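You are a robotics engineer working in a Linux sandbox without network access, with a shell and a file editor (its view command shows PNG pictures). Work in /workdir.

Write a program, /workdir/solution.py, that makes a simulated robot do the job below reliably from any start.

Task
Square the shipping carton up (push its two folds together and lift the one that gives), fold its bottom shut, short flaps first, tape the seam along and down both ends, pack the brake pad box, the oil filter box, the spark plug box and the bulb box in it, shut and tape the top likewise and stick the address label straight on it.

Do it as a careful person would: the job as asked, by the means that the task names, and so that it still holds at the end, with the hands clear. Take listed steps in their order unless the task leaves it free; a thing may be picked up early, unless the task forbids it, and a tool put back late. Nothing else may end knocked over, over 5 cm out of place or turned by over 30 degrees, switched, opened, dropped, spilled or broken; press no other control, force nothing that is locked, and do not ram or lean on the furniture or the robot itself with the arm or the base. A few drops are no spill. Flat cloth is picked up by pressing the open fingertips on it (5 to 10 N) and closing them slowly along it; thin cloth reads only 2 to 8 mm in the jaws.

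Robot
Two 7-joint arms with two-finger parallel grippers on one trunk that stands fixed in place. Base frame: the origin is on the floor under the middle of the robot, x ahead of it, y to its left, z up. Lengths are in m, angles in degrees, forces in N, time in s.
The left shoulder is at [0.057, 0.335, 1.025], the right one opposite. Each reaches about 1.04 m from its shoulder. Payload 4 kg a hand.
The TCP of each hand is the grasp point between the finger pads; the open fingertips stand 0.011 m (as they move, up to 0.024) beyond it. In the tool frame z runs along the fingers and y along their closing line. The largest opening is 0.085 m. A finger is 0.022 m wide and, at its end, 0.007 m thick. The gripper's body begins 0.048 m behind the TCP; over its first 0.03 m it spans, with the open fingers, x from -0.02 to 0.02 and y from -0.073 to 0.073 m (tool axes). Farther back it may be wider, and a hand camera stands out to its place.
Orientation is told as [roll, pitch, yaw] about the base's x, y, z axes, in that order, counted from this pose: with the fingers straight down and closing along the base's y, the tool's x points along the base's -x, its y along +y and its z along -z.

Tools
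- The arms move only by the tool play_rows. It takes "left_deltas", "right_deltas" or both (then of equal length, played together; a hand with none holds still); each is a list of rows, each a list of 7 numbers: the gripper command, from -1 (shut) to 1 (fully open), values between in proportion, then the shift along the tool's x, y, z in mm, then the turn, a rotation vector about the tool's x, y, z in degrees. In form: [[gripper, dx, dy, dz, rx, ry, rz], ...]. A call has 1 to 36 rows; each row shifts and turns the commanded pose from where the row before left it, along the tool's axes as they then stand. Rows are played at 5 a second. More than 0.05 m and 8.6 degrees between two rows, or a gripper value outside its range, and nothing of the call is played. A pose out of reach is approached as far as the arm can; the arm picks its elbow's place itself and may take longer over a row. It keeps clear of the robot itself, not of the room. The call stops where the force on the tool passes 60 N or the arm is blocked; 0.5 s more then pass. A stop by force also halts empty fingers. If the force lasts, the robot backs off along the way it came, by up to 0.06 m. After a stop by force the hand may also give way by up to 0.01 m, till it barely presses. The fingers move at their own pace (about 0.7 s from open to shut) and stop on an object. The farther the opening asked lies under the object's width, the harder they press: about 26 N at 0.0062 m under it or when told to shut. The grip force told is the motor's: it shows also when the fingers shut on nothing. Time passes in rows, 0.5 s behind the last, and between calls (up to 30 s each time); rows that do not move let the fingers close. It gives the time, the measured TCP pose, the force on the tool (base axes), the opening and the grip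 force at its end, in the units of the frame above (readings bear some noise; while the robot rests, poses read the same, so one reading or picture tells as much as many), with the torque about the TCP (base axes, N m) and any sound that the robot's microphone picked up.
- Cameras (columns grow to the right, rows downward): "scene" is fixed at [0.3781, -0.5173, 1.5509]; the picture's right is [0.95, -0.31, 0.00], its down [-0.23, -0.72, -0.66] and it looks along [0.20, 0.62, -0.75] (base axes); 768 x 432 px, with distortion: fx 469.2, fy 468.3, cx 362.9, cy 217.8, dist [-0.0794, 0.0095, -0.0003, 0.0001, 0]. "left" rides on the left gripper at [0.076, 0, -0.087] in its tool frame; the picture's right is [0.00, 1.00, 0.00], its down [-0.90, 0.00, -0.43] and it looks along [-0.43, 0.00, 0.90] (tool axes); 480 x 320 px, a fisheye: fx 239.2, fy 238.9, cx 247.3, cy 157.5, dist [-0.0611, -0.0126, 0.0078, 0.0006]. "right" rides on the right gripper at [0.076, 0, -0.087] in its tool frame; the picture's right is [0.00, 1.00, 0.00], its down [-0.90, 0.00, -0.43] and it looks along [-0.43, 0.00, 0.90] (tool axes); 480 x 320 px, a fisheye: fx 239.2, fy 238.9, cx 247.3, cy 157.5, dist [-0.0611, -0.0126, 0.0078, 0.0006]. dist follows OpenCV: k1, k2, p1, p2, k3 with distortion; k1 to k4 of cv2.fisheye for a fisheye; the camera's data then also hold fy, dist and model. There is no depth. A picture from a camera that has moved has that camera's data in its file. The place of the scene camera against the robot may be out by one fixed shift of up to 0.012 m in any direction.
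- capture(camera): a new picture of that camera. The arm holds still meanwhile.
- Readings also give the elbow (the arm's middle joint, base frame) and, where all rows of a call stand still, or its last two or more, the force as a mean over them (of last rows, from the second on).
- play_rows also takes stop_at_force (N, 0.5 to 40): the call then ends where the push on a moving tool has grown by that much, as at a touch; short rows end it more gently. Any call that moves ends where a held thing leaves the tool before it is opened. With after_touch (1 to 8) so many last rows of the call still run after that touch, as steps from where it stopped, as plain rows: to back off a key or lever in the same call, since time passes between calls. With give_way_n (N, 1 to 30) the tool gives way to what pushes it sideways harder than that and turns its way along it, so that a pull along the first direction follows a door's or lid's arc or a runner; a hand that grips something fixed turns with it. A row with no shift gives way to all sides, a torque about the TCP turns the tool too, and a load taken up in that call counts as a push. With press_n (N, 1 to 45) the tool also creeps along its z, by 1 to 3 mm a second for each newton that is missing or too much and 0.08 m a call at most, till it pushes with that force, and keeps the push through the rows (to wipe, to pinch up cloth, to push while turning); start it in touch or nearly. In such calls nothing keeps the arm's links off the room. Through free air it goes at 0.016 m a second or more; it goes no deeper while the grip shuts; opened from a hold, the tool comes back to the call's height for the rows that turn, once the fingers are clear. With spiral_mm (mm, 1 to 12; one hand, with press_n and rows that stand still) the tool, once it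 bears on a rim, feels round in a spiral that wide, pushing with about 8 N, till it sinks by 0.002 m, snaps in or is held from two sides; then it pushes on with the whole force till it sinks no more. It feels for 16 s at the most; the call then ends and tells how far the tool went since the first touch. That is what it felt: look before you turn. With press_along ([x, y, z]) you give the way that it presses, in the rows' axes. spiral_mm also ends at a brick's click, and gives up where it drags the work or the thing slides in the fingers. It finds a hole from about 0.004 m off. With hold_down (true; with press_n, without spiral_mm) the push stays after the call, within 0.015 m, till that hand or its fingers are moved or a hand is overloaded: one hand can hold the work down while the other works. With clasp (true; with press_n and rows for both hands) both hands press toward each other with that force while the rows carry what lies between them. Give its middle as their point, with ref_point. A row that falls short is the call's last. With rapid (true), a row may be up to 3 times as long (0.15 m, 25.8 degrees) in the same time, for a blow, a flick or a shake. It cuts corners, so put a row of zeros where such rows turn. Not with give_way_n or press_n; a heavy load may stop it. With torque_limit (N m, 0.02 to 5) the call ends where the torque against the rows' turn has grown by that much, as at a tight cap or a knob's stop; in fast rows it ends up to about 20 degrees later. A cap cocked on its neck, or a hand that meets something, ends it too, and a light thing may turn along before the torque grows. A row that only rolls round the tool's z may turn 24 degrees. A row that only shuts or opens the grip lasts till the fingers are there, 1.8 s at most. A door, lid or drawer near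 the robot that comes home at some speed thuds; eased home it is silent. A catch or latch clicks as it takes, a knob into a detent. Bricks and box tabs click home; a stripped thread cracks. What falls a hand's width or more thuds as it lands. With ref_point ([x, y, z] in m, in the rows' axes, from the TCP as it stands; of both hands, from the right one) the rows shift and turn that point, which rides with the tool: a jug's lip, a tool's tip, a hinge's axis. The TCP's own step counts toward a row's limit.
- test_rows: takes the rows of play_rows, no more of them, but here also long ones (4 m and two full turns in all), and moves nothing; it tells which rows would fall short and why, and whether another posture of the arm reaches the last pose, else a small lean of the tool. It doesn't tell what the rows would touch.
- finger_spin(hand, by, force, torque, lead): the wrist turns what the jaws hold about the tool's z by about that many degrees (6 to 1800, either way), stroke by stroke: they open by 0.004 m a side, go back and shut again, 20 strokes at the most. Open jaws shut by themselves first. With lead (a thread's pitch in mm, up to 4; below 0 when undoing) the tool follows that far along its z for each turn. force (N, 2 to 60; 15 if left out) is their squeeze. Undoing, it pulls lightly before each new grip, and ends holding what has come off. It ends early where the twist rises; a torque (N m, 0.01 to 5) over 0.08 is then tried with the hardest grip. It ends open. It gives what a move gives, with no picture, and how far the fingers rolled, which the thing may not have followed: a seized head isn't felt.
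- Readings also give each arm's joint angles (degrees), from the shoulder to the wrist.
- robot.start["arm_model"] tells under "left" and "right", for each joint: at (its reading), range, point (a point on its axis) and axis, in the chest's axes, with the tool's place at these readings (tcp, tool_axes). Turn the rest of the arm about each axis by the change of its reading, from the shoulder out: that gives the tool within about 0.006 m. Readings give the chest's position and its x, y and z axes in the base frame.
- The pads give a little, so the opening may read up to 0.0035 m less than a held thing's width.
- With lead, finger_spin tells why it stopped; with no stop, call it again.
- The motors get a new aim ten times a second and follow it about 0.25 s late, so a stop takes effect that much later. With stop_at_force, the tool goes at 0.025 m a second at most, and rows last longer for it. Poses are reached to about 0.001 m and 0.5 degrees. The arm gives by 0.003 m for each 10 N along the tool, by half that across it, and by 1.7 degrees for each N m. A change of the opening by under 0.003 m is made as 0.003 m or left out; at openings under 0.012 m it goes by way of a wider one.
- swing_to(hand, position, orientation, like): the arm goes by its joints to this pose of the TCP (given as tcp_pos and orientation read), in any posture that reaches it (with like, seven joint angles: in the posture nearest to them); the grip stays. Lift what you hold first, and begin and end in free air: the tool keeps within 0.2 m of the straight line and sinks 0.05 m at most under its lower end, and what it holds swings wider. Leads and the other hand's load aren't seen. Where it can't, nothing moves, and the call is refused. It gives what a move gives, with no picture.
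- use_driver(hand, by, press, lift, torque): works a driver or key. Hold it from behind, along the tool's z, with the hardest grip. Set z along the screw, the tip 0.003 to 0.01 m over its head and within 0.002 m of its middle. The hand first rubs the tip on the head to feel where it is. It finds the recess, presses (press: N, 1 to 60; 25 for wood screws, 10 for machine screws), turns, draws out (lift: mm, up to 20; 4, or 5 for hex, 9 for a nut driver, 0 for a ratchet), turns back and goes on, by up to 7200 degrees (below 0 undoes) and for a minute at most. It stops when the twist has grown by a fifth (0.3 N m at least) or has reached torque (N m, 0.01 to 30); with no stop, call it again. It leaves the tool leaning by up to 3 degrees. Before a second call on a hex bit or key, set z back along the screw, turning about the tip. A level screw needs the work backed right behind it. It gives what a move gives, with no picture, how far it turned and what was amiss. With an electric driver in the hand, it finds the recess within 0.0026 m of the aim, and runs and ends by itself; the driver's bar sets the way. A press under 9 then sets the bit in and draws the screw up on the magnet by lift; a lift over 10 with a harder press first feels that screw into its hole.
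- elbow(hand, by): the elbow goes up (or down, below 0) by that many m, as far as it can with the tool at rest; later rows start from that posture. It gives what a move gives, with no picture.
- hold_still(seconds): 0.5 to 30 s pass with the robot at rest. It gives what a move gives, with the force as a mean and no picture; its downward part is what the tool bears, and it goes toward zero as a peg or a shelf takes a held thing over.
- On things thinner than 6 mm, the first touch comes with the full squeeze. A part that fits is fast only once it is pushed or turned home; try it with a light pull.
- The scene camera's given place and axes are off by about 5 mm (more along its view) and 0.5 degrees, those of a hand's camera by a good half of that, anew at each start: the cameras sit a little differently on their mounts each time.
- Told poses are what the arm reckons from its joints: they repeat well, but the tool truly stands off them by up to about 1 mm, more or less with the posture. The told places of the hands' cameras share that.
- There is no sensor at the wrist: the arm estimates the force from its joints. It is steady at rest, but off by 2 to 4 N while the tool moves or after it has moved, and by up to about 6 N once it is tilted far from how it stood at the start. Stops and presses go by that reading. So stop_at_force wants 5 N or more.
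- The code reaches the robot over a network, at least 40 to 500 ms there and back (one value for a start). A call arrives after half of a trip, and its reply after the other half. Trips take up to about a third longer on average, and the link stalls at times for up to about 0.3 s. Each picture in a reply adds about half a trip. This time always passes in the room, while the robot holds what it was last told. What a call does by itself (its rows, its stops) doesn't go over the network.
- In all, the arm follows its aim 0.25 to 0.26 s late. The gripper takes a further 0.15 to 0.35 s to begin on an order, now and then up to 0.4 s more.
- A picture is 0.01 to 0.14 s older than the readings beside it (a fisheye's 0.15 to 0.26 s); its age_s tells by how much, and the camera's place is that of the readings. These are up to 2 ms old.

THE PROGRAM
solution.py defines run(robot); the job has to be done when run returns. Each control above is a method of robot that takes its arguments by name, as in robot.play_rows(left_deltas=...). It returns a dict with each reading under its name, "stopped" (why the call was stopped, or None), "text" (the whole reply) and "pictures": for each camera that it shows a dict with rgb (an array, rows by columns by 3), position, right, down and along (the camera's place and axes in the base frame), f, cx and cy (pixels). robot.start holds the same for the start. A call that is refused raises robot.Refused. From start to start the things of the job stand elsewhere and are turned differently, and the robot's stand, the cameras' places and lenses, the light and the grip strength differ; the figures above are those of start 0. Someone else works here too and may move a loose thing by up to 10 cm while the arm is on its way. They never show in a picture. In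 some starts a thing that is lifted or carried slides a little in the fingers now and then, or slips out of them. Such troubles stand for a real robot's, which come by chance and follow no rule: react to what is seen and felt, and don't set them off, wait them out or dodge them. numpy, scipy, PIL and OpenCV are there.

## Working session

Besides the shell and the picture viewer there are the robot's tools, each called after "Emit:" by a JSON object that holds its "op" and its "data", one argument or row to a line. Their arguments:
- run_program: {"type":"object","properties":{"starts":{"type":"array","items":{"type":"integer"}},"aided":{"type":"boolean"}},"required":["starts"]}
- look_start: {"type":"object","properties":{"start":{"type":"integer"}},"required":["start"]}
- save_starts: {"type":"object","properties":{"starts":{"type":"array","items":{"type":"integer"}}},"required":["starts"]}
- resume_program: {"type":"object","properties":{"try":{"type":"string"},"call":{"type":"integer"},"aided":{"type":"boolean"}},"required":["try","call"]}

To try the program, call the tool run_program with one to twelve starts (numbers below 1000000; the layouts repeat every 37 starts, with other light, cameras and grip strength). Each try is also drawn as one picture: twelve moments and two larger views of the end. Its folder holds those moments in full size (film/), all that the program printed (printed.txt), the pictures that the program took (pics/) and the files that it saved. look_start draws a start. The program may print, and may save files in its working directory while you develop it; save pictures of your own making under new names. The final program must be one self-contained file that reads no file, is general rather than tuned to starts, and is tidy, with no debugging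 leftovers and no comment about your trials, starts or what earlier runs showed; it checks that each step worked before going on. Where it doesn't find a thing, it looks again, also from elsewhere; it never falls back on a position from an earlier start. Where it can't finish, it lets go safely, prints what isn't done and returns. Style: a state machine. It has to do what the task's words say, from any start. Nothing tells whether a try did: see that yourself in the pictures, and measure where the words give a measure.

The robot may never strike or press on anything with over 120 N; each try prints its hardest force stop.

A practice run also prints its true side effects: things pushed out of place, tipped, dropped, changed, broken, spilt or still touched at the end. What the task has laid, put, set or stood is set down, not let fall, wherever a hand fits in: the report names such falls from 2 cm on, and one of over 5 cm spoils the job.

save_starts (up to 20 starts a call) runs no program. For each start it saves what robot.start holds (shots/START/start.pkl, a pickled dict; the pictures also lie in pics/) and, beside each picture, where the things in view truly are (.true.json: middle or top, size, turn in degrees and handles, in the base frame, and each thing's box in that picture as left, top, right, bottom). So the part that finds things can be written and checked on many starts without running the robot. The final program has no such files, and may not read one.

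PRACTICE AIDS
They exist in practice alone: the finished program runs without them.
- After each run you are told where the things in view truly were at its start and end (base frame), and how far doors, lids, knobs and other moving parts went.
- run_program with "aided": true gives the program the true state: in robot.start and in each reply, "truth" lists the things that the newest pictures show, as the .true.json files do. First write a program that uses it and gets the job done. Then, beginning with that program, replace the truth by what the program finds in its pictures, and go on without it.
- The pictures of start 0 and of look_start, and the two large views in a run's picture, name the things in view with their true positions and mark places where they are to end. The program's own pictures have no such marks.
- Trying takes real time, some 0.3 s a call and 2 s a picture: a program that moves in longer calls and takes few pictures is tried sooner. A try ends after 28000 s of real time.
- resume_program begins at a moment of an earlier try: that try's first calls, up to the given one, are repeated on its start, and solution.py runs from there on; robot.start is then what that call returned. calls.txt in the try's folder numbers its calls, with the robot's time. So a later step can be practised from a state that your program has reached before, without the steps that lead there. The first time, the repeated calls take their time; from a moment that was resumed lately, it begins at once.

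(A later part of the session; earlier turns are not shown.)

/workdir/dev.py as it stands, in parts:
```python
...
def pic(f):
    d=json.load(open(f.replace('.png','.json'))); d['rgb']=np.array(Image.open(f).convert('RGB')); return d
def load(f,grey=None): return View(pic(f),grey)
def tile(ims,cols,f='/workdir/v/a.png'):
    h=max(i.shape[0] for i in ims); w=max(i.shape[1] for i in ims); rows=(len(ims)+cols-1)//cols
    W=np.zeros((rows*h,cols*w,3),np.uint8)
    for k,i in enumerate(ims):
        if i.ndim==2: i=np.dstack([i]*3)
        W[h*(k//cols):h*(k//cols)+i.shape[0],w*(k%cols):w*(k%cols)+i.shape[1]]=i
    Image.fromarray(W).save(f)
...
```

```bash
cd /workdir && python3 - <<'E'
from dev import *
F=sorted(glob.glob('runs/083_start182/pics/*.png'))
ims=[]
for n in (193,194,300,301,610,611):
    f=[f for f in F if '/%03d_'%n in f][0]
    im=pic(f)['rgb'].copy(); cv2.putText(im,f.split('/')[-1],(3,14),0,0.5,(0,255,255)); ims.append(im)
tile(ims,3)
E
cp v/a.png v/c182.png; grep -n -i -E "thud|left the|leaves|stopped|sound|slip" runs/083_start182/calls.txt | cut -c1-260 | head -20; sed -n 1,3p runs/083_start182/calls.txt | cut -c1-300; sed -n 330,600p src/job.py
```

```text
1 9.7 s swing_to
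2 17.3 s swing_to
3 18.6 s play_rows
        under_hand = self.gun_home + (arms.aim['right'].p - self.gun_home @ GUN_GRIP.p)
        self.gun, rest = self.eyes.gun(under_hand.at_height(GUN_HEIGHT))
        if rest == ON_BACK and steps(self.gun, self.gun_home, 0.03, 10) == 1:
            arms.kin['right'].obstacles = []
            return self.check_tape
        with suppress(Trouble):
            self.look()
        self.step_aside('left')
        blocks = arms.kin['right'].obstacles = [self.carton_block()]
        if not (best := arms.best_way('right', gun_moves(self.gun, rest, self.gun_home, blocks))):
            raise Trouble('the tape gun is out of reach')
        _, start, way, end = best
        self.carry_gun(rest, start, way, descent(end)[::-1])
        self.lay_gun_down(end)
        return self.check_gun

    def check_tape(self):
        if min(self.look()) < 70:
            return self.fold
        self.place(0.12, self.lane, 0)
        taped = self.eyes.taped(self.carton)
        self.go_up(self.carton.p[2] + 0.22)
        if not taped:
            return self.take_gun
        return self.take_label if self.upright else self.turn_over

    def turn_over(self):
        """Rolls the carton onto its taped bottom."""
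        self.carton, roll = self.eyes.carton(self.carton, partial(fit_rolled, True))
        if roll == 0:
            self.upright = True
            return self.take_box
        self.roll(roll, 0, 15, (np.interp(roll, [0, 180], [24, -25]), 24), 0.025)
        return self.turn_over

    def take_box(self):
        """Picks up the next box, with the carton well within the left arm's reach."""
        arms, name = self.arms, next(iter(self.boxes))
        self.look()
        if self.berth is None or self.carton.p[0] > max(0.6, self.edge + 0.092):
            self.berth = self.berth or rightmost(self.boxes.values()) - HALF_LENGTH - 0.055
            self.place(0.08, self.berth, 0)
        self.step_aside('right')
        self.find_boxes()
        if not (best := self.box_way(name, box_grips)):
            return self.free_box
        (_, _, grip), held = best
        width = self.boxes[name][1][1]
        over, place = (self.carton @ hand for hand in packing(name, width, held))
        aloft = Pose([min(grip.p[0], over.p[0] + 0.04), grip.back(0.08).p[1], over.p[2]], grip.R, grip.w)
        self.way = [*between(aloft.jaws(None), over, 2), place]
        arms.reach(left=[aloft, grip.back(0.08), grip, aloft, *self.way])
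        self.close_in(name, grip)
        arms.grasp('left', name, held.w, width)
        arms.move(left=[arms.aim['left'].back(0.08), aloft.jaws(None)], speed=0.12)
        return self.pack_box

    def free_box(self):
        """Draws the next box into the open, so that the fingers have room beside it."""
        name, brink = next(iter(self.boxes)), (Pose([self.edge - 0.5, 0, TABLE]), (1, 4, 0.024))
        if not (best := self.box_way(name, box_drags, brink)):
            raise Trouble(f'the {name} is out of reach')
        path, start, end = best
        self.arms.reach(left=path)
        self.close_in(name, start + 0.004 * Z)
        self.arms.move(left=[start, start, end, end, end.back(0.02)], speed=0.03)
        self.go_up(0.98, 'left')
        return self.take_box

    def pack_box(self):
        """Sets the box down in the carton."""
        arms, name = self.arms, self.arms.holding.get('left')
        if not name:
            return self.check_packed
        halfway, over, place = self.way
        arms.move(left=[halfway, over], speed=0.15)
        arms.move(left=[place + 0.055 * Z, place], touch=8)
        if arms.aim['left'].p[2] - place.p[2] + self.boxes[name][1][2] > 2 * SHORT_HINGE:
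            raise Trouble(f'the {name} does not go in')
        arms.release('left', place.w + 0.011)
        arms.move(left=arms.aim['left'] + 0.055 * Z, speed=0.05)
        arms.move(left=over, speed=0.15)
        return self.check_packed

    def check_packed(self):
        for name in self.eyes.contents(self.carton):
            self.boxes.pop(name, None)
        return self.take_box if self.boxes else self.fold

    def take_label(self):
        """Pinches the end that stands out from the feeder and peels the label off."""
        arms = self.arms
        self.look()
        self.label = self.eyes.label(self.label)
        end = self.label @ Pose([-LABEL[0] / 2, 0, 0.005])
        self.skewed = np.clip(self.label.yaw, -8, 15) - self.label.yaw  # keeps the wrist off wall and carton
        grip, lifted = end @ pinching(20, self.skewed, 0.03), end @ pinching(12, self.skewed, 0) + 0.17 * Z
        over, laid = (self.carton @ laying_label(angle, self.skewed) for angle in (70, 4))
        before = end @ pinching(20, self.skewed, 0.03, -0.02)
        self.come_down(0.95, left=[before, grip, lifted, over, laid, laid + 0.06 * Y])
        arms.move(left=grip, speed=0.05)
        arms.grasp('left', 'label', 0, 0)
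        arms.move(left=lifted, speed=0.08)
        return self.stick_label

    def stick_label(self):
        """Lays the label along the far half of the lid, free end first, and pins it there to let go of it."""
        arms, carton, skewed = self.arms, self.carton, self.skewed
        if 'left' not in arms.holding:
            return self.take_label
        arms.reach(right=[carton @ dabbing(-0.15, 0.12), carton @ dabbing(0.07, 0)])
        for _ in range(3):
            arms.move(left=carton @ laying_label(45, skewed) + 0.06 * Z, speed=0.15, wait=1)
            aside = free_end(self.eyes.view('right'), carton)
            if aside is None:
                arms.release('left', 0.012)
                raise Trouble('the label is not in the fingers')
            if abs(aside) < 0.002:
                break
            skewed -= np.degrees(aside / 0.145)
        arms.move(left=[carton @ laying_label(angle, skewed) for angle in (45, 35, 25, 15, 4)], speed=0.05)
        arms.move(right=[carton @ dabbing(-0.03, 0.02), carton @ dabbing(-0.03, -0.01)], speed=0.1)
        arms.move(left=carton @ laying_label(6, skewed))
        arms.release('left', 0.012)
        return self.press_label

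    def press_label(self):
        """Draws the left hand from under the label's end and dabs the label down all along."""
        arms = self.arms
        if arms.aim['left'].p[2] < self.carton.p[2] + LID + 0.1:
            arms.move(left=arms.aim['left'] + 0.05 * Y, speed=0.03)
            arms.move(left=arms.aim['left'] + vec(0, 0.03, 0.15))
        arms.move(right=[self.carton @ dabbing(y, z) for y in (-0.03, 0, 0.03, 0.05, 0.072, -0.05, -0.072)
                         for z in (0.02, -0.008, -0.008, 0.02)], speed=0.08)
        self.go_up(1.0)
        return self.check_label

    def check_label(self):
        self.step_aside('right')
        place = self.carton @ level(HALF_WIDTH / 2, 0, LID, 90)
        if abs(wrap(self.eyes.label(place).yaw - place.yaw, 180)) > 5:
            print('Not done: the label sticks askew.')
        return None

    # ------------------------------------------------------------ when something went wrong

    def recover(self, state, visits):
        """Takes the hands out of the work and names the state to begin again with."""
        if state in (self.tape, self.leave_seam) and 'right' in self.arms.holding:
            return self.leave_seam
        for hand in SIDE:
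            with suppress(Trouble):
                away = self.arms.aim[hand].back(0 if hand in self.arms.holding else 0.03)
                height = 0 if self.arms.holding.get(hand) == 'tape gun' else 1.05
                self.arms.move(speed=0.1, **{hand: [away, away.at_height(max(height, away.p[2]))]})
        if state in (self.take_gun, self.tape, self.leave_seam):
            return self.put_gun_back
        if state == self.free_box or state == self.take_box and visits % 4 == 0:  # a box hemmed in waits for the others
            name = next(iter(self.boxes))
            self.boxes[name] = self.boxes.pop(name)
            return self.take_box
        return self.check_boxes if state == self.square else state

    def give_up(self, state):
        """Puts down what the hands hold, where they took it."""
        for hand in list(self.arms.holding):
            with suppress(Trouble):
                source = self.arms.taken_at[hand]
                self.come_down(1.05, **{hand: [source + 0.05 * Z, source]})
                self.arms.move(touch=10, **{hand: source})
                self.arms.release(hand, min(OPEN, self.arms.pose(hand).w + 0.015))
                self.go_up(1.05, hand)
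        print(f'Not done: the job from the step "{state.__name__.replace("_", " ")}" on.')

    def work(self, state):
        visits = Counter()
        while state:
            step = state.__name__, self.upright, len(self.boxes)
            visits[step] += 1
            if visits[step] > MAX_VISITS:
                return self.give_up(state)
            try:
                state = state()
            except Trouble as trouble:
                print(f'{state.__name__}: {trouble}')
                state = self.recover(state, visits[step])


def run(robot):
    job = Job(robot)
    job.work(job.survey)
```

View /workdir/v/c182.png

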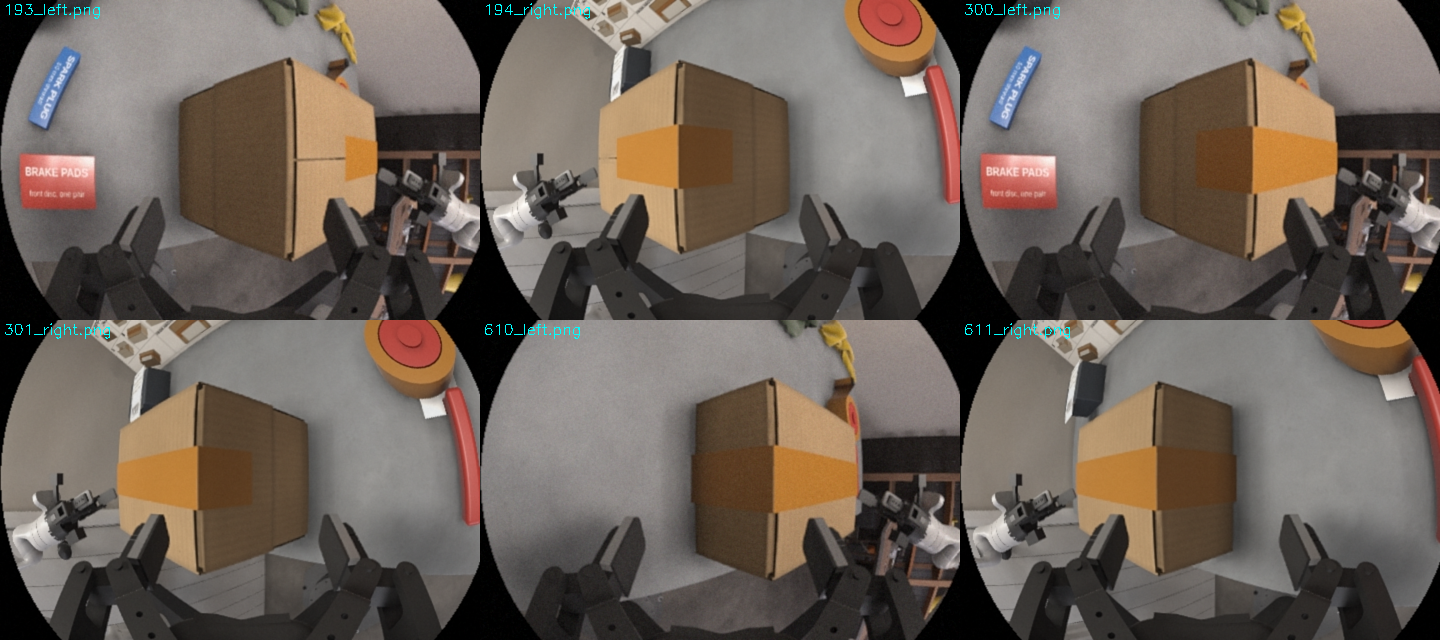

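```bash
cd /workdir && cat dev.py | head -60; cat gunlog.py; python3 - <<'E'
import json,glob
for f in sorted(glob.glob('runs/083_start182/pics/*.json')):
    if 'true' in f: continue
    n=int(f.split('/')[-1][:3])
    if 118<=n<=165 or 345<=n<=450:
        d=json.load(open(f)); print(f.split('/')[-1][:-5],[round(x,3) for x in d['position']],end=' | ')
E
```

```text
for _f in ('base','kin','cam','shapes'): exec(open('/workdir/src/%s.py'%_f).read())
import pickle, json, glob, sys, time
from PIL import Image
np.set_printoptions(precision=4,suppress=True,linewidth=170)
def pic(f):
    d=json.load(open(f.replace('.png','.json'))); d['rgb']=np.array(Image.open(f).convert('RGB')); return d
def load(f,grey=None): return View(pic(f),grey)
def tile(ims,cols,f='/workdir/v/a.png'):
    h=max(i.shape[0] for i in ims); w=max(i.shape[1] for i in ims); rows=(len(ims)+cols-1)//cols
    W=np.zeros((rows*h,cols*w,3),np.uint8)
    for k,i in enumerate(ims):
        if i.ndim==2: i=np.dstack([i]*3)
        W[h*(k//cols):h*(k//cols)+i.shape[0],w*(k%cols):w*(k%cols)+i.shape[1]]=i
    Image.fromarray(W).save(f)
def truths(n):
    T={}
    for f in glob.glob('/workdir/shots/%d/pics/*.true.json'%n):
        for t in json.load(open(f))['things']: T[t['name']]=t
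    return T
def overlay(patch,pts):
    im=np.clip(patch.view.rgb,0,255).astype(np.uint8); im[patch.mask&~grow(patch.mask,-1)]=(255,0,255)
    px=patch.view.project(pts)
    for p in px[patch.on_outline(px)]: cv2.circle(im,tuple(np.round(p).astype(int).tolist()),1,(0,255,255),-1)
    return im
def flat_true(T):
    t=T['shipping carton back wall']; yaw=np.degrees(np.arctan2(-t['axis'][1],-t['axis'][0]))
    if 0:
        d=vec(*T['shipping carton left wall']['centre'])-t['pivot']; yaw=np.degrees(np.arctan2(-d[0],d[1]))
    return level(*t['centre'][:2],TABLE,yaw)@Pose([0.0007,0.075,0])
for _f in ('paths','grips','fits'): exec(open('/workdir/src/%s.py'%_f).read())
def undump(d): return Pose(*d['Pose']) if 'Pose' in d else np.array(d['arr']) if 'arr' in d else d
import functools
@functools.lru_cache(4)
def states(run): return [json.loads(l,object_hook=undump) for l in open('/workdir/runs/%s/states.jsonl'%run)]
import functools
@functools.lru_cache(4)
def log(run): return [json.loads(l) for l in open('/workdir/runs/%s/log.jsonl'%run)]
def shot(run,call):
    """the View of the capture with this call number"""
    caps=[d for d in log(run) if d['name']=='capture']; F=sorted(glob.glob('/workdir/runs/%s/pics/*.png'%run))[-len(caps):]
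    i=[d['n'] for d in caps].index(call); cam=caps[i]['kw']['camera']; assert cam in F[i]
    if cam=='scene': return pic(F[i])['rgb']
    e=states(run)[-1]['eyes']; last=[d for d in log(run) if d['n']<call and 'left_tcp_pos' in d][-1]; v=View(pic(F[i]),e['grey'][cam],e['mount'][cam],last[cam+'_gripper_width']); v.hand=hand_pose(last,cam); v.truth={t['name']:t for t in caps[i].get('truth',[])}; return v
def rgb(run,call):
    v=shot(run,call); return v if isinstance(v,np.ndarray) else v.rgb.clip(0,255).astype(np.uint8)
def hand_pose(d,h): return Pose(d[h+'_tcp_pos'],Rot.from_euler('xyz',d[h+'_orientation'],degrees=True).as_matrix()@FINGERS_DOWN)
from dev import *
last=None
for d in log(sys.argv[1]):
    if 'right_tcp_pos' in d and abs(d['right_gripper_width']-0.022)<0.003:
        for t in d.get('truth',[]):
            if 'gun' in t['name']:
                I=(hand_pose(d,'right')@GUN_GRIP.inv()).inv(); c,h=I@t['centre'],I@t['handles'][0]; k=1000*np.r_[c,h]
                if last is None or abs(k-last).max()>1.5: print(d['n'],d['tag'][-10:],k.round(1),'droop %.1f pry %.1f'%(np.degrees(np.arctan2(h[2]-c[2],c[0]-h[0])),np.degrees(np.arctan2(c[1]-h[1],c[0]-h[0]))-10.3),'roller z %.0f'%(1000*(c[2]+1.49*(c[2]-h[2]))),d['right_gripper_width'],d['clock']); last=k
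118_right [0.699, -0.296, 0.95] | 133_right [0.708, -0.306, 0.998] | 135_right [0.713, -0.286, 1.032] | 139_right [0.665, -0.244, 1.097] | 145_right [0.594, -0.18, 1.107] | 147_right [0.525, -0.102, 1.103] | 150_right [0.452, -0.038, 1.085] | 155_right [0.395, 0.048, 1.031] | 158_right [0.411, 0.053, 1.009] | 164_right [0.754, -0.233, 1.137] | 355_left [0.483, 0.213, 1.15] | 356_right [0.488, -0.188, 1.149] | 358_left [0.483, 0.213, 1.15] | 359_right [0.488, -0.188, 1.149] | 362_left [0.518, 0.304, 1.075] | 364_left [0.636, 0.199, 1.063] | 366_left [0.612, 0.337, 1.069] | 370_left [0.586, 0.366, 0.916] | 374_left [0.482, 0.212, 1.15] | 375_right [0.486, -0.189, 1.149] | 378_left [0.518, 0.303, 1.074] | 380_left [0.544, 0.396, 1.075] | 382_left [0.636, 0.198, 1.063] | 384_left [0.612, 0.337, 1.07] | 389_left [0.551, 0.348, 0.916] | 398_left [0.485, 0.212, 1.15] | 399_right [0.486, -0.189, 1.149] | 401_left [0.485, 0.212, 1.15] | 402_right [0.486, -0.189, 1.149] | 405_left [0.546, 0.396, 1.074] | 407_left [0.56, 0.396, 1.104] | 409_left [0.485, 0.396, 1.135] | 411_left [0.545, 0.395, 1.074] | 413_left [0.56, 0.396, 1.104] | 415_left [0.485, 0.396, 1.135] | 417_left [0.524, 0.154, 1.074] | 419_left [0.639, 0.199, 1.064] | 422_left [0.615, 0.337, 1.069] | 425_left [0.569, 0.253, 0.916] | 432_left [0.485, 0.213, 1.149] | 433_right [0.486, -0.189, 1.149] | 436_left [0.527, 0.155, 1.074] | 438_left [0.639, 0.198, 1.063] | 440_left [0.614, 0.338, 1.069] | 443_left [0.567, 0.255, 0.915] | 
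```

```bash
cd /workdir && python3 - <<'E'
from dev import *
F=sorted(glob.glob('runs/083_start182/pics/*.png'))
ims=[]
for n in (135,139,145,147,150,155,389,398,417,425,432,443):
    f=[f for f in F if '/%03d_'%n in f][0]
    im=pic(f)['rgb'].copy(); cv2.putText(im,f.split('/')[-1],(3,14),0,0.5,(0,255,255)); ims.append(im)
tile(ims,3)
E
cp v/a.png v/c182b.png; sed -n '355,372p;388,402p' runs/083_start182/calls.txt | tr '\n' ';'
```

```text
355 753.4 s capture;356 755.4 s play_rows;357 755.6 s capture;358 758.5 s play_rows;359 758.7 s capture;360 761.4 s play_rows;361 761.6 s capture;362 764.1 s play_rows;363 764.3 s capture;364 767.3 s play_rows;365 769.8 s play_rows;366 770.0 s capture;367 773.0 s play_rows;368 775.1 s play_rows;369 777.8 s play_rows;370 779.1 s play_rows;371 780.4 s play_rows;372 783.2 s play_rows;388 809.7 s play_rows;389 819.6 s play_rows;390 821.3 s play_rows;391 823.4 s play_rows;392 825.3 s play_rows;393 829.2 s play_rows;394 829.4 s capture;395 829.7 s capture;396 831.2 s play_rows;397 831.4 s capture;398 831.7 s capture;399 834.0 s play_rows;400 836.2 s play_rows;401 836.4 s capture;402 838.9 s play_rows;
```

View /workdir/v/c182b.png

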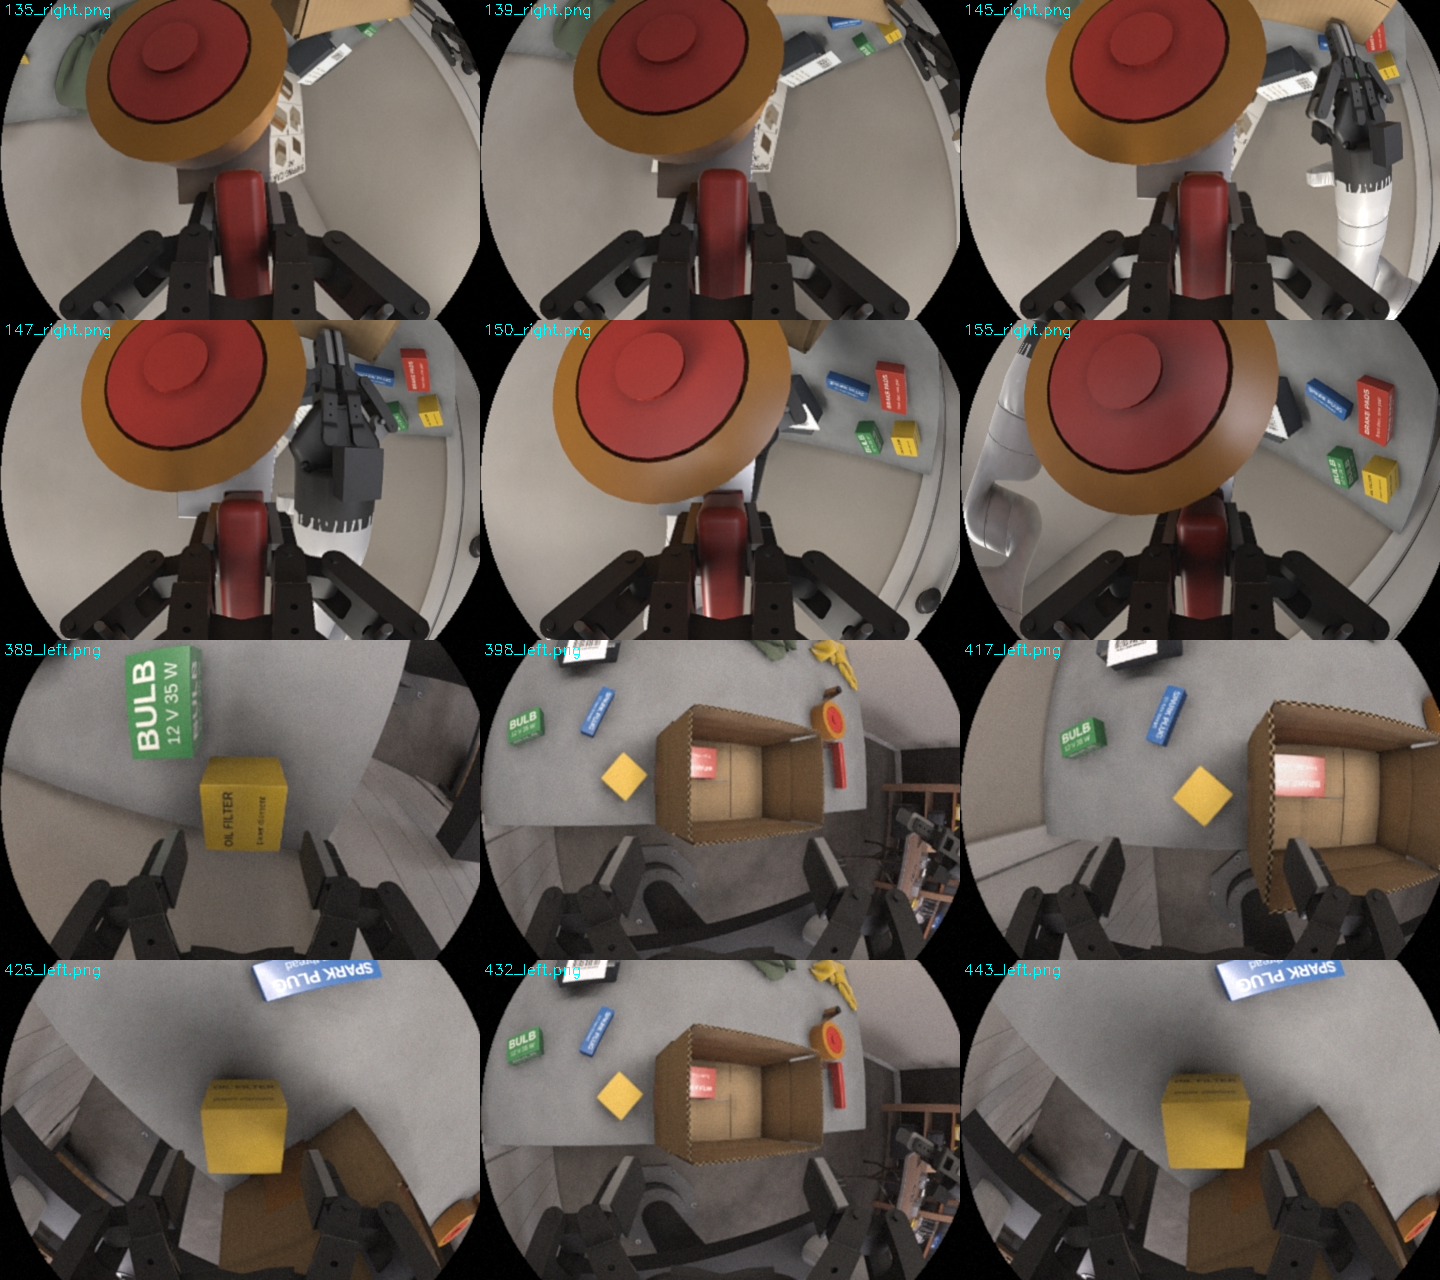

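```bash
cd /workdir && cat old/src_082/{base,kin,arms,paths,grips,cam,shapes,fits,eyes,job}.py | cmp - solution.py && echo "unchanged since the tries"; grep -n -E "^(import|from) " solution.py; grep -n -i -E "open\(|truth|pickle|imwrite|\.save\(|debug|TODO|trial|sleep|start [0-9]" solution.py; grep -n "print(" solution.py; sed -n 1,16p solution.py
```

```text
unchanged since the tries
6:import re
7:from collections import Counter
8:from contextlib import suppress
9:from functools import partial
10:from itertools import product
12:import cv2
13:import numpy as np
14:from scipy.ndimage import map_coordinates
15:from scipy.optimize import least_squares
16:from scipy.spatial.transform import Rotation as Rot
1728:            print('Not done: the label sticks askew.')
1759:        print(f'Not done: the job from the step "{state.__name__.replace("_", " ")}" on.')
1771:                print(f'{state.__name__}: {trouble}')
"""Squares up, folds, tapes, packs, shuts and labels a shipping carton with two arms.

The job is a state machine (class Job). Each state looks, acts, checks what it did and names the next state.
Lengths are in metres and angles in degrees.
"""
import re
from collections import Counter
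from contextlib import suppress
from functools import partial
from itertools import product

import cv2
import numpy as np
from scipy.ndimage import map_coordinates
from scipy.optimize import least_squares
from scipy.spatial.transform import Rotation as Rot
```

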